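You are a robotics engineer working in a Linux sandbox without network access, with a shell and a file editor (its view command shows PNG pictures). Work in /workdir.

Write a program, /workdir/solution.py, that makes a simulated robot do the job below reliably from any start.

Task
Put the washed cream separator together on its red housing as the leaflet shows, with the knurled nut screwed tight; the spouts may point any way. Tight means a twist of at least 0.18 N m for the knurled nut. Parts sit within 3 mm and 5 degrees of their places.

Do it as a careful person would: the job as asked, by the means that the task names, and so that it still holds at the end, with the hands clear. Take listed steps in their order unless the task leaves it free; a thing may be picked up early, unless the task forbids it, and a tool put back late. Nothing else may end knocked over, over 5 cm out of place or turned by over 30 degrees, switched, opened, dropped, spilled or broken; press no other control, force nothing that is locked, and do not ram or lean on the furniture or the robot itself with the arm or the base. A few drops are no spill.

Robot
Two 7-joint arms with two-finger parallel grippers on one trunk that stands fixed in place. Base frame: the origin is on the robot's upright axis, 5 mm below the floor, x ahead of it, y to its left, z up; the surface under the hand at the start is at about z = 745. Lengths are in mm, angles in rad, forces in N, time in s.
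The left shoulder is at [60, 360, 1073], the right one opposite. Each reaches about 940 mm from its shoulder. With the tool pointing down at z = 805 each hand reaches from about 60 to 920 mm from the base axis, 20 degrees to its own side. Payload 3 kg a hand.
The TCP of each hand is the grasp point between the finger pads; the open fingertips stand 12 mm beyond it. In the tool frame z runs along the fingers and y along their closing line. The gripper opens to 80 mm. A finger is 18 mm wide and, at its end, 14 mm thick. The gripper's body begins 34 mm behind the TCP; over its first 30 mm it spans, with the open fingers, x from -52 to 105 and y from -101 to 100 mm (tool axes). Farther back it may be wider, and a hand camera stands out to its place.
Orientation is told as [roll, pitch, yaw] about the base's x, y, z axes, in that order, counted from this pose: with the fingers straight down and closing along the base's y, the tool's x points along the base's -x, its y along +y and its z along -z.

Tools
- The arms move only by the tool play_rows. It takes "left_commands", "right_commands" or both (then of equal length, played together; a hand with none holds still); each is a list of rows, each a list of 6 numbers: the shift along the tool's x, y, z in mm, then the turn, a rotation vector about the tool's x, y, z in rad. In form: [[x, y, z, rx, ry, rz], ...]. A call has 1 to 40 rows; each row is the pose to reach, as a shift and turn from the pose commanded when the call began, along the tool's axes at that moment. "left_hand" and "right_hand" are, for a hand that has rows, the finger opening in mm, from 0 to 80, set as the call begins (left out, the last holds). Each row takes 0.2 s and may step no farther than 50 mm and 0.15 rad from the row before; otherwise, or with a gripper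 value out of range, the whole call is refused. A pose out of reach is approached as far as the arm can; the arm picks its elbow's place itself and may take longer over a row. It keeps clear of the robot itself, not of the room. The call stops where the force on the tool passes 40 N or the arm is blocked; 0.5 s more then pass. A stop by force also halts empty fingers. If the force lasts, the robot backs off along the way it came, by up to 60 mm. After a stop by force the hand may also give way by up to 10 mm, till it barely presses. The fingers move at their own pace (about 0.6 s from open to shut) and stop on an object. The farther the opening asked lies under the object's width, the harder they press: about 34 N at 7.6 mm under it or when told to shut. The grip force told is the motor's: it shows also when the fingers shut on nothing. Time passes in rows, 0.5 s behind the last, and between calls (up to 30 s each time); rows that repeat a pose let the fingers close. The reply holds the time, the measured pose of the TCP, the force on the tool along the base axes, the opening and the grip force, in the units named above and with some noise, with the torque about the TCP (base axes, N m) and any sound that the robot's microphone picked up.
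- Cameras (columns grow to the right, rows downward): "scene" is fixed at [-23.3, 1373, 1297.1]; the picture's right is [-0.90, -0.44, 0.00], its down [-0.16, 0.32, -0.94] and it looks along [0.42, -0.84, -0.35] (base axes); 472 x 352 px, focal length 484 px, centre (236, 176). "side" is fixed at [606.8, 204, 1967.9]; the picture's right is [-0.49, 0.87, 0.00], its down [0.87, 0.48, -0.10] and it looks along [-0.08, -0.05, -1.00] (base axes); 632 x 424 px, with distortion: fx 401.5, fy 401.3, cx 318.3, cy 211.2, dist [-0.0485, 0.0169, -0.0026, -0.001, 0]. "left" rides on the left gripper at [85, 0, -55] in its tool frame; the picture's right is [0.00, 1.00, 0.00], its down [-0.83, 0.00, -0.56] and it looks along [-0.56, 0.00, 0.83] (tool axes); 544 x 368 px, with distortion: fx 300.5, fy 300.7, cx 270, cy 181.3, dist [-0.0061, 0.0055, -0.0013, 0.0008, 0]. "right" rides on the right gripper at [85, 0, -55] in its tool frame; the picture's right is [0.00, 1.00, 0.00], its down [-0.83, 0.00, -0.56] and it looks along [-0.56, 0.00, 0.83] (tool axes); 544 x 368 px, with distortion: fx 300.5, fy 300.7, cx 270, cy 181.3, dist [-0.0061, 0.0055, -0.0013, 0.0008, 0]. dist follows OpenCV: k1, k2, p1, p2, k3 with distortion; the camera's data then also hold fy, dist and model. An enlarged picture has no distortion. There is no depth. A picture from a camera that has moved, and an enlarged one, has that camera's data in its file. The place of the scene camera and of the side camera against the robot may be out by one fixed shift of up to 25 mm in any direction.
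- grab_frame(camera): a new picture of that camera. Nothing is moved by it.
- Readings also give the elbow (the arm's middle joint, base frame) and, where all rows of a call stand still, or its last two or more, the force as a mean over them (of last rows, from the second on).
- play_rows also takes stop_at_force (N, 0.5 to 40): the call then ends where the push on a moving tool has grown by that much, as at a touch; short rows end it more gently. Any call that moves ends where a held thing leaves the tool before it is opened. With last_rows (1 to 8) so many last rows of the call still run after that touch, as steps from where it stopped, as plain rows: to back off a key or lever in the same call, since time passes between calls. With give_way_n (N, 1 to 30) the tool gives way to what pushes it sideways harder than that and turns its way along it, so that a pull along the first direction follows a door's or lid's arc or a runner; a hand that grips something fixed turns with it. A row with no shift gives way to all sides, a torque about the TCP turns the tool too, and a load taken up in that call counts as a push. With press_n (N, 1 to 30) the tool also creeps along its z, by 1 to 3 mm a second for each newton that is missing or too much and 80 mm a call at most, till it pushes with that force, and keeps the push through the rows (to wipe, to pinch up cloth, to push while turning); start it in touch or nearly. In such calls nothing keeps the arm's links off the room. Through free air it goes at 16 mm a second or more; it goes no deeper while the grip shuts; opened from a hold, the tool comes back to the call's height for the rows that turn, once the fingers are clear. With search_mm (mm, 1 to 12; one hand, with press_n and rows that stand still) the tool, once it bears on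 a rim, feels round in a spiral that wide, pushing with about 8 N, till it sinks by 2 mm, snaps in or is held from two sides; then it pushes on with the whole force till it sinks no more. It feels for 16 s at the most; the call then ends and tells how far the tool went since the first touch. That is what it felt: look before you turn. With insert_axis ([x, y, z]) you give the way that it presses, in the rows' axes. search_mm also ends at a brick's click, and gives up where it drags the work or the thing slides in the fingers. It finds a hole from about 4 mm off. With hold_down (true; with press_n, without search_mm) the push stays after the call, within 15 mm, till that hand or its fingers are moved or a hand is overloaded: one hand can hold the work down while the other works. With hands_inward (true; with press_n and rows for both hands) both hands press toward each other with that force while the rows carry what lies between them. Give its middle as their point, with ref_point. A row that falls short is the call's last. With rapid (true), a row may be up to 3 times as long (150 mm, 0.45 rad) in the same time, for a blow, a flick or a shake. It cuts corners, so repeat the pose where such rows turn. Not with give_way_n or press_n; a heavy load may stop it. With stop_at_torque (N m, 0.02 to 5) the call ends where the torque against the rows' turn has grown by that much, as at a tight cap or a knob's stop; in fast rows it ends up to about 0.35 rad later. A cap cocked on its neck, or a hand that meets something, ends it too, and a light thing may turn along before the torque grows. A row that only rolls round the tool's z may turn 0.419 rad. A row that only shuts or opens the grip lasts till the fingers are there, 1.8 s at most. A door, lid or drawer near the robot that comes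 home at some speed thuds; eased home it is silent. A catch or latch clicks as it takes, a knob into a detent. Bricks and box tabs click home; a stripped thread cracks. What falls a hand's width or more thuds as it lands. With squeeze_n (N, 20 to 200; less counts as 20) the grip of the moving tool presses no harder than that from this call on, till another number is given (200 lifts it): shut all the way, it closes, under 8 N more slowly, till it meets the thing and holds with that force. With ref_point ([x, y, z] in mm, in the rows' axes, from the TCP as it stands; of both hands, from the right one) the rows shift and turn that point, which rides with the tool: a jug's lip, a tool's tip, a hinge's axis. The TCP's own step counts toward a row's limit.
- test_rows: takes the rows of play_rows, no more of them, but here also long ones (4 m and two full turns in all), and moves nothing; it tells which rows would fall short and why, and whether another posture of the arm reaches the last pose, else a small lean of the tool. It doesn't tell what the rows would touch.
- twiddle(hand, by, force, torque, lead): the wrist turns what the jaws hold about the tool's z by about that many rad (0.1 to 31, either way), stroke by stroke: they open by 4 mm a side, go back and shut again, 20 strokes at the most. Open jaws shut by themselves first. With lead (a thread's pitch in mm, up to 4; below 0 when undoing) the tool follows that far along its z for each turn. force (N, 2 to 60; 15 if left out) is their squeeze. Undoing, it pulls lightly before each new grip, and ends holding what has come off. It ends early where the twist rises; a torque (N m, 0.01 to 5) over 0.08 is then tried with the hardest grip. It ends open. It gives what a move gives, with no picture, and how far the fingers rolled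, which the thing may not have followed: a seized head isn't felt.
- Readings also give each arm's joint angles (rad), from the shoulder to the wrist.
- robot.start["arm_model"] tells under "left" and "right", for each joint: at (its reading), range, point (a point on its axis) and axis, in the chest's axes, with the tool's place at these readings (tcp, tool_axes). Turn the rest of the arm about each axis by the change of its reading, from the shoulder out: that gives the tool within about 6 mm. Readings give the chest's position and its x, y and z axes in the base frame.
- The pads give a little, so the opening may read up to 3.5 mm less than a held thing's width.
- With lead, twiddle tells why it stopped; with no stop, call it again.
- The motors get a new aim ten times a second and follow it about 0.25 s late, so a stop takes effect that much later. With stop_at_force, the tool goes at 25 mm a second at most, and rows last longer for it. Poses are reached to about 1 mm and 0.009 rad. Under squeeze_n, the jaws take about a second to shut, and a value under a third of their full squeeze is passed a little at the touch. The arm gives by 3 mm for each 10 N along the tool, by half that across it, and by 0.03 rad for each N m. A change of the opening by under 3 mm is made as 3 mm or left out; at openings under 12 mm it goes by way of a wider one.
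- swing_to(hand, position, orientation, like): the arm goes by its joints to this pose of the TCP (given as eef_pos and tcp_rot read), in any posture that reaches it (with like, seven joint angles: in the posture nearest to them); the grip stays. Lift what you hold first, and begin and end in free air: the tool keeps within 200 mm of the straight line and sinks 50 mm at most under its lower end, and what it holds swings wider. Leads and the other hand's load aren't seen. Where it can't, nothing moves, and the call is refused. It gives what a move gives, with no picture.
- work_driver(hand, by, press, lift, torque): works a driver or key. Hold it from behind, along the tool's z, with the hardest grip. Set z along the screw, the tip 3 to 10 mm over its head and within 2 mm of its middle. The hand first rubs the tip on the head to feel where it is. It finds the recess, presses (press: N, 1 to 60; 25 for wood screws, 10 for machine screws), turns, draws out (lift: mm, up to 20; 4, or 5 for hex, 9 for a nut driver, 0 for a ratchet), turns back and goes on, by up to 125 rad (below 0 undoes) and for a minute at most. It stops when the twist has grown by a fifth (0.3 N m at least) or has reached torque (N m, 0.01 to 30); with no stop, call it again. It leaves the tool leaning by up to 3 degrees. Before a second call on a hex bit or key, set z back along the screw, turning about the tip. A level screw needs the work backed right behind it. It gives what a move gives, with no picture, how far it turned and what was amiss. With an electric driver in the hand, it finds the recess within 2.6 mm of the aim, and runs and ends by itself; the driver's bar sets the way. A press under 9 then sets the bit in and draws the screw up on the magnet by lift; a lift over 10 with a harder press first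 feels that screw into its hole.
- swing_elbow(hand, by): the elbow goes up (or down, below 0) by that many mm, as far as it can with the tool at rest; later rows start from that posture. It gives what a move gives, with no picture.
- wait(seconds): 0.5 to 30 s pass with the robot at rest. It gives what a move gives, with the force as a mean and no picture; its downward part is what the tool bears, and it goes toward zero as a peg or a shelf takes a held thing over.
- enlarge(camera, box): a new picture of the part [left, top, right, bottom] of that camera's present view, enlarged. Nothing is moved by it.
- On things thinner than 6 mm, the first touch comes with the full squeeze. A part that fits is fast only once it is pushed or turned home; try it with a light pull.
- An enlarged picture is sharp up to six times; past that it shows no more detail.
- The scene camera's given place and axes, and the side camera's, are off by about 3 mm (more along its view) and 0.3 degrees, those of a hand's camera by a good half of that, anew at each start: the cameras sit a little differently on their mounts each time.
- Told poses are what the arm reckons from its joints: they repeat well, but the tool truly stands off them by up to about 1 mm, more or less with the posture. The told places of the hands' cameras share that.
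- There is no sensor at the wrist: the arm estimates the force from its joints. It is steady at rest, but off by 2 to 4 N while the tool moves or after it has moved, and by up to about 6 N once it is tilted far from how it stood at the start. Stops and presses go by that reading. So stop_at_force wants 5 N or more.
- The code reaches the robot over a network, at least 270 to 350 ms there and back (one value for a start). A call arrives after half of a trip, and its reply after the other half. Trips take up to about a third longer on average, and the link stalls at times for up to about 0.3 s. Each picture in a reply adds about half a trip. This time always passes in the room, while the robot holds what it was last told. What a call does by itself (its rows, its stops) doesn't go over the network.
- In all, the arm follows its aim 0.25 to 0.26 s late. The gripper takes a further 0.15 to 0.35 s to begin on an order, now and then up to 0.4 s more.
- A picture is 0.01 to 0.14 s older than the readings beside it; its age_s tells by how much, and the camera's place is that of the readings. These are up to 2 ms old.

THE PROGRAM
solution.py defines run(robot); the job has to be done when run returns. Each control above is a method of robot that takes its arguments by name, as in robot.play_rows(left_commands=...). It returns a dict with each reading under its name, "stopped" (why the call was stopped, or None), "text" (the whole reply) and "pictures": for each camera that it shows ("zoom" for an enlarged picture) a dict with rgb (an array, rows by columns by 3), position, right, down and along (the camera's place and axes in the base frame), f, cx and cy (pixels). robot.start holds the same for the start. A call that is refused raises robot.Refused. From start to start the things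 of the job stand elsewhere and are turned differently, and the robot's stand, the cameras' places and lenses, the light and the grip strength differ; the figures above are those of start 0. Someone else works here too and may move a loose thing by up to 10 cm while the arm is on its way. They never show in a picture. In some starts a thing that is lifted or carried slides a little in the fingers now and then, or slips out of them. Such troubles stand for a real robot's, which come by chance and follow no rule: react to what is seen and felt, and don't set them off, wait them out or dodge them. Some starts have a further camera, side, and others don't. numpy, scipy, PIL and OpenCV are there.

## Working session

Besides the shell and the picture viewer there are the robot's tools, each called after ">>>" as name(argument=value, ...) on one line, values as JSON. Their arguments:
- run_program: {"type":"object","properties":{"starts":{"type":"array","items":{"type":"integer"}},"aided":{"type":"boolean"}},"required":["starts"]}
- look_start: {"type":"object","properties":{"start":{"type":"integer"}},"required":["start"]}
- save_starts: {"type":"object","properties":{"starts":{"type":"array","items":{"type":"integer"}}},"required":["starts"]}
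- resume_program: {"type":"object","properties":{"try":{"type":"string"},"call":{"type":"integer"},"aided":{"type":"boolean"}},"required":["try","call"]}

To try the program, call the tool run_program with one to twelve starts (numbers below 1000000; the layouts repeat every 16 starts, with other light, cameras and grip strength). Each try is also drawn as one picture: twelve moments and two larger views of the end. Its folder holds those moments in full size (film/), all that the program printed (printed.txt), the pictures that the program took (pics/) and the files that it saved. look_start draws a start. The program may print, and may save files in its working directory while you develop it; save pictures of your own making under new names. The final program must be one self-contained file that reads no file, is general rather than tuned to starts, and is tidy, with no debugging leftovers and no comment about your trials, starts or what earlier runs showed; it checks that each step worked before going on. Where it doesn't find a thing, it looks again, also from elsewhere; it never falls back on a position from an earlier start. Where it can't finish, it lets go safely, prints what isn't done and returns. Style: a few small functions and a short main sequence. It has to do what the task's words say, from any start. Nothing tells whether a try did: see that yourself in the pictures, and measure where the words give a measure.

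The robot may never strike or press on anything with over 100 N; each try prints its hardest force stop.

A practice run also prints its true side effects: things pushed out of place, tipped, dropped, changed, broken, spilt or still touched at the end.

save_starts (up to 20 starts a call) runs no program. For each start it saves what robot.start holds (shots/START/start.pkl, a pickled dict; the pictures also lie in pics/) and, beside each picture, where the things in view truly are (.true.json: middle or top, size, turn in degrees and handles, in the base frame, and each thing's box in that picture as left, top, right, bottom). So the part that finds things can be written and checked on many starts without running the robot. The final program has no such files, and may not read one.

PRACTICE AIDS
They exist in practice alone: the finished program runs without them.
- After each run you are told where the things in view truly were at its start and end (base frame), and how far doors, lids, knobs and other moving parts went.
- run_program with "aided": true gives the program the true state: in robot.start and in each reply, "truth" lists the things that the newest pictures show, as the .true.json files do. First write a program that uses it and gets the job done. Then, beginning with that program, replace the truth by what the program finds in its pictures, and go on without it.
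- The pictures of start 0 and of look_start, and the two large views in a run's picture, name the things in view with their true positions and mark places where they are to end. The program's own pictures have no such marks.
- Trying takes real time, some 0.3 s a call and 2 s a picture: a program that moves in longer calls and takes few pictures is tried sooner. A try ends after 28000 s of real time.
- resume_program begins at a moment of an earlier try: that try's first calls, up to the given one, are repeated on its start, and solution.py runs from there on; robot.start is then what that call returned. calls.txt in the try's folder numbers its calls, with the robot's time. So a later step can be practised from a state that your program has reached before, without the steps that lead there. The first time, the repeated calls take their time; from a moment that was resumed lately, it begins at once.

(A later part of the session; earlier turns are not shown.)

```bash
cd /workdir; ls; ls -la runs | tail -8; wc -l src/*; cat mk.sh; cat hooks.py
```

```text
base.py
dev.py
exp1.py
exp2.py
exp3.py
exp4.py
exp5.py
exp6.py
exp7.py
exp8.py
exp_common.py
exp_state.py
hooks.py
meas.py
meas2.py
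meas3.py
mk.sh
mont.py
o0
o1
old
pics
refine.py
runs
shots
solution.py
src
start0
sub.py
sv.py
t1.py
t2.py
t3.py
t4.py
truth.py
drwxr-xr-x  4 agent agent 4096 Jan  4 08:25 013_start0
drwxr-xr-x  4 agent agent 4096 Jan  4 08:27 014_start0
drwxr-xr-x  4 agent agent 4096 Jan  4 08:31 015_start0
drwxr-xr-x  4 agent agent 4096 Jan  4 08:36 016_start0
drwxr-xr-x  4 agent agent 4096 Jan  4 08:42 017_start0
drwxr-xr-x  4 agent agent 4096 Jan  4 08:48 018_start0
drwxr-xr-x  4 agent agent 4096 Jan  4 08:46 018_start1
drwxr-xr-x  4 agent agent 4096 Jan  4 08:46 018_start6
  201 src/a_parts.py
  173 src/b_view.py
  172 src/c_hand.py
  109 src/d_bench.py
   72 src/e_plan.py
  191 src/f_act.py
   62 src/g_main.py
  980 total
cat src/[a-y]_*.py "$@" > solution.py


import pickle,sys,time
np.set_printoptions(precision=1,suppress=True,linewidth=200)
LOG=open('log.txt','w'); NOW=[0,0]
def log(*a): print('%5.0f'%NOW[0],*a,file=LOG,flush=True)
_print=print
def print(*a,**k):
    _print(*a,**k)
    if 'file' not in k: log('PRINT',*a)
def _wrap(owner,name,after):
    f=owner[name] if isinstance(owner,dict) else getattr(owner,name)
    def g(*a,**k):
        try: r=f(*a,**k)
        except Trouble as e:
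            if name=='play': log('TROUBLE',a[0].side,str(e)[:200],a[0].pose[:3,3],'goal',a[1][-1][:3,3],a[0].reading('contact_force'),a[0].opening,a[0].reading('joint angles'))
            raise
        after(r,*a,**k); return r
    owner.__setitem__(name,g) if isinstance(owner,dict) else setattr(owner,name,g)
def _who():
    f=sys._getframe(3); n=[]
    while f and len(n)<2:
        if f.f_code.co_name not in('g','<genexpr>','<listcomp>'): n.append(f.f_code.co_name)
        f=f.f_back
    return n
def _fit(r,view,thing,*a,**k):
    w=_who()
    if not hasattr(view,'n'): NOW[1]+=1; view.n=NOW[1]; view.b=[]; view.name=w[0]
    view.b.append((r.part.name,r.at))
    pickle.dump(dict(pic=dict(rgb=view.rgb,f=view.f,cx=view.middle[0],cy=view.middle[1]),camera=view.camera,tool=view.tool,opening=view.opening,bodies=view.b),open(f'v{view.n:03d}_{view.name}.pkl','wb'))
    log('  v%d'%view.n,'<'.join(w),r.part.name,r.at[:3,3],'tilt %.1f'%np.degrees(tilt_of(r.at)),'d',(r.at-thing.at)[:3,3],'q %.2f'%r.support,'op',view.opening)
def _play(r,h,poses,*a,**k):
    NOW[0]=h.reply['time_s']
    extra=[(k,v) for k,v in h.reply.items() if not k.startswith(('left','right','chest','text','time','stopped','truth','pict'))]
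    if extra: log('  EXTRA',extra)
def _plan(r,bench,thing,target,**k):
    if _who()[0]!='plan_relay': log('PLAN',thing.part.name,thing.at[:2,3],r and (r.hand.side,'cost %.2f'%r.cost,'rolls %.2f %.2f'%(r.hand.roll(r.take),r.hand.roll(r.give)),'lean %.2f'%(np.pi-tilt_of(r.take))))
G=globals()
_wrap(G,'fit',_fit); _wrap(Hand,'play',_play); _wrap(G,'plan_carry',_plan)
_wrap(G,'plan_relay',lambda r,*a:log('RELAY',r[0].hand.side,r[1][:2,3],'cost %.2f'%r[0].cost))
_wrap(Hand,'feel',lambda r,h,g:log('  feel left %.1f'%r,(h.pose-g)[:3,3],'touch' if h.reply['stopped'] else '',h.reading('contact_force')))
_wrap(Hand,'calibrate',lambda r,h:log('calib',(h.mount-h.told_mount)[:3,3]))
_wrap(G,'twist',lambda r,h,o:log('TWIST',r,'brake joints',o.reading('joint angles')))
_wrap(G,'check_seat',lambda r,b,h,p,*a:log('SEAT',p.name,r,'cpu %.0f'%time.process_time()))
_wrap(Bench,'scan',lambda r,b,p:log('SCAN',p,len(b.loose),'cpu %.0f'%time.process_time()))
```

```bash
cd /workdir; cat src/a_parts.py src/b_view.py
```

```text
"""Assemble the cream separator on its red housing, in the leaflet's order.

Every part is a solid of revolution. The hand cameras find it by fitting its circular
edges: on the table, again in the fingers, and once more on its seat.
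Poses are 4 x 4 matrices in the base frame (mm); a part's origin is the middle of its foot.
"""
from collections import Counter
from dataclasses import dataclass, replace
from functools import cached_property, lru_cache
from itertools import combinations_with_replacement, product

import cv2
import numpy as np
from scipy.spatial.transform import Rotation

RNG = np.random.default_rng(0)


class Trouble(Exception):
    """A step did not work."""


# ---------------------------------------------------------------- poses

def pose(place=(0, 0, 0), turn=(0, 0, 0)):
    matrix = np.eye(4)
    matrix[:3, :3], matrix[:3, 3] = Rotation.from_rotvec(turn).as_matrix(), place
    return matrix


def apply(matrix, points):
    return np.asarray(points) @ matrix[:3, :3].T + matrix[:3, 3]


def raised(matrix, by):
    return pose((0, 0, by)) @ matrix


def turn_of(matrix):
    return Rotation.from_matrix(matrix[:3, :3]).as_rotvec()


def yaw_of(matrix):
    return np.arctan2(-matrix[0, 1], matrix[1, 1])


def turned(matrix, by):
    """The pose turned on the spot about the upright."""
    return pose(matrix[:3, 3], (0, 0, by)) @ pose(-matrix[:3, 3]) @ matrix


def tilt_of(matrix):
    return np.arccos(np.clip(matrix[2, 2], -1, 1))


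def unit(vectors):
    return vectors / np.maximum(np.linalg.norm(vectors, axis=-1, keepdims=True), 1e-9)


def apart(a, b):
    """Level distance between two poses."""
    return np.hypot(*(a - b)[:2, 3])


def circles(rims, count):
    """Points and tangents of level circles, given as (radius, height)."""
    angle = np.linspace(0, 2 * np.pi, count, endpoint=False)
    outward = np.column_stack([np.cos(angle), np.sin(angle), 0 * angle])
    return np.vstack([outward * r + (0, 0, z) for r, z in rims]), np.tile(np.cross((0, 0, 1), outward), (len(rims), 1))


inv = np.linalg.inv
DOWN = pose(turn=(0, np.pi, 0))


# ---------------------------------------------------------------- the parts

@dataclass
class Grip:
    radius: float           # of the wall that is pinched; 0 for a grip across the middle
    height: float           # of the contact on the part
    beyond: float           # how far beyond the TCP the contact lies
    width: float            # what the opening reads with the part held
    opening: float
    lean: float = 0.3       # the most that the tool may lean to gain reach
    slant: float = 0.0      # of the wall

    def tool(self, at, yaw, side=1, lean=0.0):
        """The tool's pose for this grip on a part at `at`."""
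        wall = pose(turn=(0, 0, yaw - yaw_of(at))) @ pose((0, side * self.radius, self.height), (-side * self.slant, 0, 0))
        return at @ wall @ pose(turn=(0, -lean, 0)) @ DOWN @ pose((0, 0, -self.beyond))


@dataclass
class Bar:
    """A spout's pipe, or the rest under the ring: a block along the part's x."""
    low: tuple
    high: tuple
    hues: tuple

    def distances(self, points):
        outside = np.maximum(self.low - points, points - self.high)
        return np.linalg.norm(np.maximum(outside, 0), axis=-1) + np.minimum(outside.max(-1), 0)


@dataclass(eq=False)
class Part:
    name: str
    outline: list           # cross-section, as (radius, height)
    rims: list              # the circles that show as edges
    grips: list             # the last one is for where it lies right on the table
    hues: tuple = None      # None for grey, white and black
    bar: Bar = None
    cord: float = 0.0       # radius of a round section about the rims

    @property
    def radius(self):
        return max(r for r, _ in self.outline)

    @property
    def height(self):
        return max(z for _, z in self.outline)

    @cached_property
    def section(self):
        """Signed distance to the outline, at four cells to the mm, from 40 mm under the foot."""
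        solid = np.zeros((900, 640), np.uint8)
        cv2.fillPoly(solid, [np.round(np.add(self.outline, (0, 40)) * 4).astype(np.int32)], 1)
        return (cv2.distanceTransform(1 - solid, cv2.DIST_L2, 5) - cv2.distanceTransform(solid, cv2.DIST_L2, 5)) / 4

    def distances(self, points):
        x, y, z = np.moveaxis(points, -1, 0)
        row, column = np.clip((z + 40) * 4 + 0.5, 0, 899), np.clip(np.hypot(x, y) * 4 + 0.5, 0, 639)
        to_body = self.section[row.astype(int), column.astype(int)]
        return np.minimum(to_body, self.bar.distances(points)) if self.bar else to_body


RED, ORANGE, WOOD, YELLOW, BLUE = (-20, 18), (10, 37), (10, 55), (32, 70), (190, 240)
HOUSING = Part("housing",
               [(0, 0), (80, 0), (80, 30), (60, 85), (60, 115), (55, 115), (55, 85), (16, 85), (16, 93), (5, 93),
                (5, 107), (3, 111), (0, 111)],
               [(60, 115), (55, 115), (16, 93), (3, 111)], [], RED)
BASE = Part("bowl base",
            [(0, 0), (37.8, 0), (37.8, 15.5), (35, 15.5), (35, 6), (24, 6), (13, 21), (10, 21), (10, 66), (8, 68),
             (8, 84), (6.3, 86), (0, 86)],
            [(37.8, 14.8), (24.2, 6), (4.6, 86), (37.8, 0)], [Grip(0, 55, 3, 19.6, 40)])
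RING = Part("rubber ring", [(29, 2.4), (31.5, 0), (34, 2.4), (31.5, 4.8)], [(31.4, 2.4)],
            [Grip(31.4, 2.4, 6.5, 5.2, 14, lean=0.6, slant=0.25), Grip(31.4, 2.4, 8.5, 5.2, 14)],
            bar=Bar((-45, -11, -12), (45, 11, 0), WOOD), cord=2.4)
DISC = Part("cone disc",
            [(26, 0), (27.7, 0.5), (16.1, 15.2), (14.6, 15.2), (14.6, 19), (10.8, 19), (10.8, 13.5), (15, 13.5)],
            [(10.8, 19), (14.6, 19), (27.7, 0.5)], [Grip(0, 17.5, 10.5, 28, 46, lean=0.2)])
NECKED = Part("necked disc", [(26, 0), (27.7, 0.5), (14.5, 16.5), (14.5, 33), (10.8, 33), (10.8, 14), (15, 14)],
              [(10.8, 33), (14.5, 33), (27.7, 0.5)], [Grip(0, 26, 5, 28.7, 46)])
HOOD = Part("bowl hood",
            [(31, 0), (34, 0), (34, 26), (19, 46), (19, 62), (8.7, 62), (8.7, 58), (16, 58), (16, 45), (31, 25)],
            [(8.7, 62), (19, 62), (19, 46), (34, 26), (34, 0)], [Grip(0, 54, 6, 37.4, 56)])
NUT = Part("knurled nut", [(8.2, 0), (16, 0), (16, 12), (8.2, 12)],
           [(8.2, 12), (16, 12), (16.2, 0)], [Grip(0, 8, 6, 31.5, 46)], YELLOW)
SKIM = Part("skim milk spout",
            [(42, 0), (54, 0), (54, 7), (58, 7), (58, 37), (55, 37), (55, 10), (42, 10), (42, 21), (33.7, 33),
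             (31.3, 33), (39, 21)],
            [(58, 37), (55, 37), (31.3, 33), (58, 7)], [Grip(56.5, 34, 8.5, 3.4, 12)],
            BLUE, Bar((60, -10, 4), (146, 10, 28), BLUE))
CREAM = Part("cream spout",
             [(35, 0), (54, 0), (54, 7), (58, 7), (58, 45), (55, 45), (55, 10), (35, 10), (25.5, 24), (23, 24),
              (32, 10)],
             [(58, 45), (55, 45), (23, 24), (58, 7)], [Grip(56.5, 37, 4, 3.4, 14)],
             YELLOW, Bar((60, -10, 4), (146, 10, 28), YELLOW))
CHAMBER = Part("float chamber",
               [(5, 7), (51, 7), (51, 0), (54, 0), (54, 4), (58, 4), (58, 43), (55, 43), (55, 10), (32, 10), (32, 29),
                (29, 29), (29, 10), (5, 10)],
               [(58, 43), (55, 43), (32, 29), (29, 29)], [Grip(56.5, 35, 4, 3.2, 14)])
FLOAT = Part("float", [(0, 0), (24, 0), (26, 3), (26, 14), (22, 17), (7, 17), (7, 29), (0, 29)],
             [(26, 14), (7, 29), (26, 3)], [Grip(0, 24, 7, 13, 26)], ORANGE)
TANK = Part("milk tank",
            [(4.5, 6), (51, 6), (51, 0), (54, 0), (54, 7), (58, 7), (92.3, 38), (110.3, 115), (115.2, 115),
             (115.2, 118), (107.2, 118), (89.5, 38.5), (55.5, 9), (4.5, 9)],
            [(115.2, 118), (107.2, 118), (4.5, 9), (89.5, 38.5), (92.3, 38)],
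            [Grip(104.3, 98, 3, 3.6, 36, lean=0.1, slant=0.235)])

# The leaflet's steps: each part, and the height of its seat over the housing's foot.
STEPS = [(BASE, 93), (RING, 99), (DISC, 102), (DISC, 108), (DISC, 114), (DISC, 120), (NECKED, 126), (HOOD, 103),
         (NUT, 165.5), (SKIM, 108), (CREAM, 138), (CHAMBER, 179), (FLOAT, 189), (TANK, 215)]


@dataclass(eq=False)
class Thing:
    """A part at a pose, and the share of its edges that a picture showed there."""
    part: Part
    at: np.ndarray
    support: float = 0.0

    @property
    def top(self):
        return self.at[2, 3] + self.part.height

    def distances(self, points):
        return self.part.distances(apply(inv(self.at), points))


# ---------------------------------------------------------------- seeing

BINS = 8    # edge directions told apart


class View:
    """A hand camera's picture, with the distance to the nearest edge of each direction."""

    def __init__(self, picture, camera, tool, opening):
        self.rgb, self.f, self.middle = picture["rgb"], picture["f"], (picture["cx"], picture["cy"])
        self.camera, self.tool, self.opening = camera, tool, opening

    def project(self, points):
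        local = apply(inv(self.camera), points)
        return local[..., :2] / np.maximum(local[..., 2:], 1) * self.f + self.middle

    def sample(self, image, points):
        pixels = np.round(self.project(points)).astype(int)
        return image[np.clip(pixels[..., 1], 0, len(image) - 1), np.clip(pixels[..., 0], 0, image.shape[1] - 1)]

    @cached_property
    def free(self):
        """Where the picture shows the room: not its border, not the fingers."""
        mask = np.zeros(self.rgb.shape[:2], np.uint8)
        mask[3:-3, 3:-3] = 1
        for block in ([(0, 12.5), (14.5, 12.5), (0, -6.5), (15.5, -6.5)], [(7, -5), (16, -5), (17, -34), (36, -34)]):
            for sign in (-1, 1):
                corners = [(x, sign * (self.opening / 2 + y - 0.5), z) for y, z in block for x in (-10, 10)]
                pixels = self.project(apply(self.tool, corners)).astype(np.int32)
                cv2.fillConvexPoly(mask, cv2.convexHull(pixels), 0)
        return mask > 0

    @cached_property
    def gaps(self):
        smooth = cv2.GaussianBlur(np.sqrt(self.rgb.astype(np.float32) + 6), (0, 0), 0.8 if self.f < 450 else 1.2)
        dx, dy = (cv2.Sobel(smooth, cv2.CV_32F, *order) * 100 for order in ((1, 0), (0, 1)))
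        channel = np.argmax(dx ** 2 + dy ** 2, axis=2)[..., None]
        dx, dy = (np.take_along_axis(d, channel, 2)[..., 0] for d in (dx, dy))
        grain = max(np.percentile(np.hypot(dx, dy), 40), 12)
        edges = cv2.Canny(dx.astype(np.int16), dy.astype(np.int16), 2 * grain, 4 * grain, L2gradient=True) > 0
        angle = 2 * np.arctan2(dy, dx)
        along = [edges & (np.cos(angle - 2 * np.pi * i / BINS) > 0.72) for i in range(BINS)]
        return np.vstack([cv2.distanceTransform((~m).astype(np.uint8), cv2.DIST_L2, 5) for m in along])

    def directions(self, points, tangents):
        step = self.project(points + tangents) - self.project(points)
        return np.round(np.arctan2(step[..., 0], -step[..., 1]) * BINS / np.pi) % BINS

    def misses(self, points, directions):
        """Pixels from each of the points (poses x points x 3) to an edge that runs its way."""
        rows, columns = self.rgb.shape[:2]
        pixels = self.project(points).astype(np.float32)
        inside = np.clip(pixels, 0, np.float32([columns - 1, rows - 1]))
        stacked = (inside[..., 1] + directions * rows).astype(np.float32)
        return cv2.remap(self.gaps, inside[..., 0], stacked, cv2.INTER_LINEAR) + np.abs(pixels - inside).sum(-1)

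    def likeness(self, points, tangents):
        """For each set of points: how much more the picture's edges run along them than across."""
        directions = self.directions(points, tangents)
        along, across = (np.clip(1.2 - self.misses(points, (directions + turn) % BINS) / 2.5, 0, 1).mean(1)
                         for turn in (0, BINS // 2))
        return along - 0.6 * across

    def tint(self, hues):
        """The picture's saturation where its hue lies between these two, else 0."""
        hue, saturation, _ = cv2.split(cv2.cvtColor(cv2.blur(np.float32(self.rgb), (3, 3)), cv2.COLOR_RGB2HSV))
        return saturation * ((hue - hues[0]) % 360 < hues[1] - hues[0]) * self.free

    def scale(self, point):
        """Pixels to the mm at a point."""
        return self.f / max(apply(inv(self.camera), point)[2], 30)


def rim_points(view, thing, others=()):
    """Points and tangents, in the thing's frame, of those of its rims that the view shows."""
    points, tangents = circles(thing.part.rims, 720)
    steps = view.project(apply(thing.at, points + tangents)) - view.project(apply(thing.at, points))
    weights = np.sqrt(np.linalg.norm(steps, axis=1) * np.hypot(*points[:, :2].T))
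    weights = np.cumsum(weights * view.sample(view.free, apply(thing.at, points)))
    chosen = np.unique(np.searchsorted(weights, np.linspace(0, weights[-1], 240)))
    points, tangents = points[chosen], tangents[chosen]
    if thing.part.cord:
        aside = unit(np.cross(tangents, points - (inv(thing.at) @ view.camera)[:3, 3]))
        points = points + thing.part.cord * aside * np.resize((1, -1), (len(points), 1))
    placed = apply(thing.at, points)
    rays = placed[:, None] + unit(view.camera[:3, 3] - placed)[:, None] * np.arange(1, 200)[:, None]
    open_rays = [body.distances(rays).min(1) > -0.4 for body in (thing, *others)]
    shown = np.all([view.sample(view.free, placed), *open_rays], axis=0)
    return points[shown], tangents[shown]


def align(view, points, tangents, at, spread, pivot, draws):
    """The pose near `at` that lays the points on the picture's edges (cross-entropy search).

    `spread` tells how far it may shift along and turn about its own axes, the turns about `pivot`.
    """
    directions = view.directions(apply(at, points), tangents @ at[:3, :3].T)
    scale, arms = view.scale(apply(at, points.mean(0))), points - pivot
    mean, covariance, reach = np.zeros(6), np.eye(6), max(3, 0.6 * scale * max(spread))
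    for count in [draws] + [300] * 13:
        trials = RNG.multivariate_normal(mean, covariance, count)
        steps = trials * spread
        moved = arms @ Rotation.from_rotvec(steps[:, 3:]).as_matrix().transpose(0, 2, 1) + steps[:, None, :3]
        misses = view.misses(apply(at, moved + pivot), directions)
        cost = np.minimum(misses, reach).mean(1) + 0.01 * (trials ** 2).sum(1)
        best = trials[np.argsort(cost)[:30]]
        covariance = 0.8 * (best - mean).T @ (best - mean) / len(best) + 0.1 * covariance
        mean, reach = best.mean(0), max(2.5, 0.7 * reach)
    return at @ pose(pivot + (mean * spread)[:3], (mean * spread)[3:]) @ pose(-pivot)


def support(view, points, tangents, at):
    """The share of the points that lie on an edge of the picture."""
    if len(points) < 20:
        return 0.0
    placed = apply(at, points)
    misses = view.misses(placed[None], view.directions(placed, tangents @ at[:3, :3].T))
    return float(np.mean(misses < max(1.2, 0.4 * view.scale(placed.mean(0)))))


def fit(view, thing, spread, others=(), pivot=None):
    """The thing as the picture shows it, near where it is expected."""
    pivot = np.array((0, 0, thing.part.height) if pivot is None else pivot, float)
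    results = []
    while len(results) < 3 and not any(result.support > 0.9 for result in results):
        found = Thing(thing.part, thing.at)
        for narrow, draws in ((spread, 2000), (np.minimum(spread, (1.5, 1.5, 3, 0.03, 0.03, 0)), 300)):
            points, tangents = rim_points(view, found, others)
            if len(points) >= 20:
                found.at = align(view, points, tangents, found.at, np.array(narrow), pivot, draws)
        found.support = support(view, *rim_points(view, found, others), found.at)
        results.append(found)
    return max(results, key=lambda result: result.support)


def candidates(view, part, level):
    """Where the picture may show a part that stands at that level, the likeliest first."""
    coloured = view.tint(part.hues) > 0.42 if part.hues else view.tint((0, 360)) < 0.42
    pixels = np.argwhere((view.free & (cv2.blur(np.float32(coloured), (25, 25)) > 0.08))[::2, ::2])[:, ::-1] * 2
    rays = np.column_stack([(pixels - view.middle) / view.f, np.ones(len(pixels))]) @ view.camera[:3, :3].T
    rays = rays[unit(rays)[:, 2] < -0.45]
    places = view.camera[:3, 3] + rays * (level + part.height - view.camera[2, 3]) / rays[:, 2:] - (0, 0, part.height)
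    rims = {(r + side * part.cord, z) for r, z in part.rims[:3] for side in (-1, 1)}
    for count, kept in ((7, 1500), (32, 300)):
        points, tangents = circles(rims, count)
        scores = np.concatenate([[]] + [view.likeness(places[i:i + 5000, None] + points, tangents)
                                        for i in range(0, len(places), 5000)])
        best = np.argsort(-scores)[:kept]
        places, scores = places[best], scores[best]
    peaks = []
    for place, score in zip(places, scores):
        if all(np.linalg.norm(place - peak.at[:3, 3]) > part.radius for peak in peaks):
            peaks.append(Thing(part, pose(place), score))
    return peaks


def along_bar(view, thing):
    """The thing's pose, turned to where the picture shows its bar."""
    bar = thing.part.bar
    points = list(product(np.arange(bar.low[0], bar.high[0], 4), (-8, 0, 8), [(bar.low[2] + bar.high[2]) / 2]))
    tint = view.tint(bar.hues)
    ways = [turned(thing.at, angle) for angle in np.arange(0, 2 * np.pi, 0.05)]
    return max(ways, key=lambda way: view.sample(tint, apply(way, points)).mean())


def pad_edges(opening):
    """Points and tangents of the edges of the black finger pads, in the tool frame."""
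    lines = [((8.8, 9.45, -4), (8.8, 9.45, 8)), ((-6, 8.2, -5.6), (7, 8.2, -5.6)), ((-8.7, 2, -5.6), (-8.7, 7, -5.6))]
    ends = np.array([(np.add(line, (0, opening / 2, 0))) * (1, sign, 1) for line in lines for sign in (-1, 1)])
    points = np.vstack([np.linspace(a, b, 20) for a, b in ends])
    return points, np.repeat(unit(ends[:, 1] - ends[:, 0]), 20, axis=0)
```

```bash
cd /workdir; cat src/c_hand.py src/d_bench.py
```

```text
# ---------------------------------------------------------------- a hand

def camera_pose(picture):
    axes = np.column_stack([picture[axis] for axis in ("right", "down", "along")])
    return pose(picture["position"], Rotation.from_matrix(axes).as_rotvec())


@lru_cache
def hand_points(opening):
    """Points of the fingers, the palm, the box on its back, the camera and the wrist, in the tool frame."""
    gap = opening / 2
    blocks = [((-8, gap, -5), (8, gap + 14, 12), 8), ((-11, gap + 13, -34), (11, gap + 25, -22), 12),
              ((-19, 0, -35), (19, 101, -34), 9), ((-28, 0, -105), (28, 101, -70), 35),
              ((-52, 0, -82), (-28, 16, -46), 18), ((82, 0, -75), (110, 14, -50), 15),
              ((-45, 0, -150), (65, 70, -115), 40)]
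    half = np.vstack([list(product(*(np.linspace(a, b, int(np.ceil((b - a) / step)) + 1) for a, b in zip(low, high))))
                      for low, high, step in blocks])
    return np.vstack([half, half * (1, -1, 1)])


def clearance(points, things):
    return min((thing.distances(points).min() for thing in things), default=np.inf)


class Hand:
    def __init__(self, robot, side):
        self.robot, self.side, self.sign = robot, side, 1 if side == "left" else -1
        self.reply, self.picture = robot.start, robot.start["pictures"][side]
        self.shoulder = np.add(robot.start["chest position"], robot.start["arm_model"][side]["point"][0])
        self.roll_range = robot.start["arm_model"][side]["range"][6]
        self.rest = pose(self.shoulder + (320, 40, 30)) @ DOWN
        self.aim = self.pose
        self.told_mount = self.mount = inv(self.pose) @ camera_pose(self.picture)
        self.load = None    # what the fingers hold, with its pose in the tool frame

    def reading(self, name):
        return np.array(self.reply[f"{self.side}_{name}"], float)

    @property
    def pose(self):
        return pose(self.reading("eef_pos"), Rotation.from_euler("xyz", self.reading("tcp_rot")).as_rotvec()) @ DOWN

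    @property
    def opening(self):
        return float(self.reading("opening"))

    def bearing(self, at):
        x, y = at[:2, 3] - self.shoulder[:2]
        return np.arctan2(y, x)

    def roll(self, tool):
        """About what the last joint reads at this pose."""
        return (self.sign * (yaw_of(tool) - self.bearing(tool)) + 3.9) % (2 * np.pi) - 3.9

    def wrist(self, tool):
        x, y, _ = apply(inv(tool), self.shoulder)
        return apply(tool, 88 * unit(np.array((x, y, 0))) - (0, 0, 207))

    def strain(self, tool):
        """0 where the arm is at ease, rising as it is stretched or folded, infinite out of reach."""
        span = np.linalg.norm(self.wrist(tool) - self.shoulder)
        return max(0, span - 685, (245 - span) / 2) / 20 if 188 < span < 712 else np.inf

    def rows(self, poses):
        changes = [inv(self.aim) @ goal for goal in poses]
        rows = np.array([[*change[:3, 3], *turn_of(change)] for change in changes])
        rows[:, 5] = np.unwrap(rows[:, 5])
        return {f"{self.side}_commands": rows.tolist()}

    def play(self, poses, opening=None, **options):
        """One call of rows through these poses. A stop is trouble, unless it is the touch that was asked for."""
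        if opening is not None:
            options[f"{self.side}_hand"] = float(opening)
        self.reply = self.robot.play_rows(**self.rows(poses), **options)
        stop, error = self.reply["stopped"], inv(self.pose) @ poses[-1]
        if stop and "as was asked" in stop:
            way = unit((poses[-1] - self.aim)[:3, 3])
            self.aim = pose(way * (way @ (self.pose - self.aim)[:3, 3])) @ self.aim
        elif stop or np.linalg.norm(error[:3, 3]) > 8 or np.linalg.norm(turn_of(error)) > 0.1:
            self.aim = self.pose
            raise Trouble(stop or f"the {self.side} hand fell short")
        else:
            self.aim = poses[-1]

    def move(self, *goals, step=45, **options):
        """Straight lines through the goals, each eased in and out."""
        poses = []
        for start, goal in zip((self.aim, *goals), goals):
            change = inv(start) @ goal
            shift, turn = change[:3, 3], turn_of(change)
            count = int(np.ceil(max(np.linalg.norm(shift) / step, np.linalg.norm(turn) / 0.135, 1e-6)))
            shares = [1.0] if count == 1 else np.append(np.arange(count) + 0.5, count) / count
            poses += [start @ pose(shift * share, turn * share) for share in shares]
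        for first in range(0, len(poses), 22):
            self.play(poses[first:first + 22], **options)
            if self.reply["stopped"]:
                break

    def feel(self, goal):
        """Go slowly to the goal, or till something is touched. Tells how much of the way is left."""
        self.move(goal, step=5, stop_at_force=8)
        return np.linalg.norm((goal - self.pose)[:3, 3])

    def settle(self, goal):
        """Go to a pose and take out the error that friction leaves."""
        self.move(goal, step=15)
        for _ in range(3):
            error = (goal - self.pose)[:3, 3]
            if np.abs(error).max() < 0.4:
                break
            self.play([pose(np.clip(0.7 * error, -1, 1)) @ self.aim] * 2)

    def travel(self, goal, level, opening=None):
        """Go up, across and down to the goal, the hand and its load passing over that level."""
        start, end = self.over(self.aim, level), self.over(goal, level)
        yaw = self.bearing(end) - self.bearing(start) + self.sign * (self.roll(end) - self.roll(start))
        halfway = [turned(pose((end - start)[:3, 3] / 2) @ start, yaw / 2)] if abs(yaw) > 2.5 else []
        self.move(start, step=30)
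        self.move(*halfway, end, goal, opening=opening)

    def over(self, tool, level):
        points = hand_points(40)
        if self.load:
            points = np.vstack([points, apply(self.load.at, circles(self.load.part.outline, 12)[0])])
        return raised(tool, max(0, level - apply(tool, points)[:, 2].min()))

    def grip(self, opening):
        self.play([self.aim] * 3, opening)

    def look(self, points=None):
        """A picture, enlarged on the points if some are given."""
        size = np.array(self.picture["rgb"].shape[1::-1])
        low, high = np.zeros(2), size
        if points is not None:
            pixels = np.clip(View(self.picture, self.pose @ self.mount, self.pose, 0).project(points), 0, size)
            span = size * np.clip((np.ptp(pixels, axis=0) / size).max(), 0.18, 1)
            low = np.clip((pixels.min(0) + pixels.max(0) - span) / 2, 0, size - span)
            high = low + span
        picture = self.robot.enlarge(camera=self.side, box=[int(v) for v in (*low, *high)])["pictures"]["zoom"]
        tool = camera_pose(picture) @ inv(self.told_mount)
        return View(picture, tool @ self.mount, tool, self.opening)

    def look_at(self, *things):
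        rims = [[(r + 10, z + extra) for r, z in thing.part.rims for extra in (-4, 4)] for thing in things]
        return self.look(np.vstack([apply(thing.at, circles(wider, 12)[0]) for thing, wider in zip(things, rims)]))

    def look_at_load(self, *others):
        """Measure anew how the load lies in the fingers. Gives the picture."""
        part = self.load.part
        if not -2.5 < self.opening - part.grips[0].width < 3:
            raise Trouble(f"the {part.name} is not held as it should be")
        view = self.look_at(Thing(part, self.pose @ self.load.at), *others)
        for shift, tilt in ((2, 0.06), (5, 0.2)):
            seen = fit(view, Thing(part, view.tool @ self.load.at), (shift, shift, shift, tilt, tilt, 0),
                       pivot=inv(self.load.at)[:3, 3])
            if seen.support > 0.6:
                self.load = Thing(part, inv(view.tool) @ seen.at)
                return view
        raise Trouble(f"the {part.name} does not show in the fingers")

    def calibrate(self):
        """Find how the camera truly sits on its mount, from where it sees the finger pads."""
        for opening in (40, 30, 50):
            self.grip(opening)
            points, tangents = pad_edges(self.opening)
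            view = self.look(apply(self.pose, points * 1.3))
            seen = align(view, points, tangents, view.tool, np.array((2.5, 2.5, 2.5, 0, 0, 0)), np.zeros(3), 4000)
            if support(view, points, tangents, seen) > 0.6:
                self.mount = inv(seen) @ view.camera
                return


# ---------------------------------------------------------------- what is where

LOOKOUTS = [(400, 380), (640, 250), (400, -330), (640, -220), (420, -20), (640, -450), (420, 20), (600, 560)]


def overlaps(thing, others):
    return any(apart(thing.at, other.at) < max(thing.part.radius, other.part.radius) for other in others)


class Bench:
    """The two hands, the stack from the housing up, and the loose things that have been seen."""

    def __init__(self, robot):
        self.hands = [Hand(robot, "left"), Hand(robot, "right")]
        self.stack, self.loose, self.on_table = [], [], []

    @property
    def table(self):
        return self.stack[0].at[2, 3] if self.stack else 745

    @property
    def clear(self):
        """The level over which nothing is in the way."""
        return max([self.table + TANK.height] + [thing.top for thing in self.stack]) + 20

    @property
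    def rim(self):
        """The uppermost of the parts that make up the stack's outer wall."""
        return [thing for thing in self.stack if thing.part.radius > 50][-1]

    def seat(self, height):
        return pose((*self.rim.at[:2, 3], self.table + height))

    def other(self, hand):
        return self.hands[hand is self.hands[0]]

    def park(self, hand):
        if not np.allclose(hand.aim, hand.rest):
            hand.travel(hand.rest, self.clear)

    def go(self, hand, goal, opening=None):
        self.park(self.other(hand))
        hand.travel(goal, self.clear, opening)

    def search(self, parts, first=()):
        """Look down from one place after the other, till all these parts have been seen."""
        for place in [*first, *LOOKOUTS, None]:
            missing = Counter(parts) - Counter(thing.part for thing in self.loose)
            if not missing:
                return
            if place is None:
                raise Trouble("not found: " + ", ".join(part.name for part in missing))
            self.scan(place)

    def scan(self, place):
        """Look down on a place and note the things that are new."""
        hand = self.hands[int(place[1] < 0)]
        way = np.array((place[0], max(place[1], -380))) - hand.shoulder[:2]
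        post = pose((*hand.shoulder[:2] + unit(way) * np.clip(np.hypot(*way), 330, 600), self.table + 400))
        self.go(hand, turned(post, hand.bearing(pose((*place, 0)))) @ pose(turn=(0, 0.25, 0)) @ DOWN, 80)
        view = hand.look()
        parts = Counter([HOUSING] + [part for part, _ in STEPS]) - Counter(thing.part for thing in self.stack)
        guesses = [guess for part in parts for guess in candidates(view, part, self.table) if guess.support > 0.5]
        guesses.sort(key=lambda guess: -guess.support)
        tried, misses = [], 0
        for guess in guesses:
            known = self.stack + self.loose
            if misses > 3 or guess in tried or overlaps(guess, known) or len(rim_points(view, guess, known)[0]) < 80:
                continue
            rivals = [rival for rival in guesses if rival.support > guess.support - 0.2
                      and apart(rival.at, guess.at) < 40]
            tried += rivals
            close = hand.look_at(*rivals)
            best = max((fit(close, rival, (4, 4, 6, 0, 0, 0), known) for rival in rivals), key=lambda t: t.support)
            if best.support < 0.75 or overlaps(best, known):
                misses += 1
                continue
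            self.loose.append(replace(best, at=along_bar(view, best)) if best.part.bar else best)
            self.on_table.append(best.at)

    def measure_stack(self, hand, rise=0.0):
        """Look at the stack's rim from close by."""
        for yaw in (0, 0.6, -0.6):
            tool = turned(raised(self.rim.at, self.rim.part.height + 85), hand.bearing(self.rim.at) + yaw - yaw_of(self.rim.at))
            leaning = [tool @ pose((-20 - 150 * lean, 0, 0), (0, -lean, 0)) @ DOWN for lean in (0, 0.15, 0.3)]
            self.go(hand, min(leaning, key=hand.strain), 80)
            if self.follow_rim(hand.look_at(self.rim), (3, 3, rise, 0, 0, 0)):
                return
        raise Trouble(f"the {self.rim.part.name} does not show from close by")

    def follow_rim(self, view, spread, load=()):
        """Shift the stack to where this picture shows its rim, if it shows enough of it."""
        others = [thing for thing in (*load, *self.stack) if thing is not self.rim]
        seen = fit(view, self.rim, spread, others)
        if seen.support < 0.7 or len(rim_points(view, seen, others)[0]) < 50:
            return False
        shift = pose((seen.at - self.rim.at)[:3, 3])
        for thing in self.stack:
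            thing.at = shift @ thing.at
        return True

    def free_places(self, part):
        """Places for a part on the table, in front of the housing and amid those where things have stood."""
        places = [pose((*(a + b)[:2, 3] / 2, self.table)) for a, b in combinations_with_replacement(self.on_table, 2)]
        around = circles([(r, 10) for r in np.linspace(0, part.bar.high[0] if part.bar else part.radius, 8)], 24)[0]
        return [place for place in places if place[0, 3] < self.rim.at[0, 3]
                and clearance(apply(place, around), self.stack + self.loose) > 30]
```

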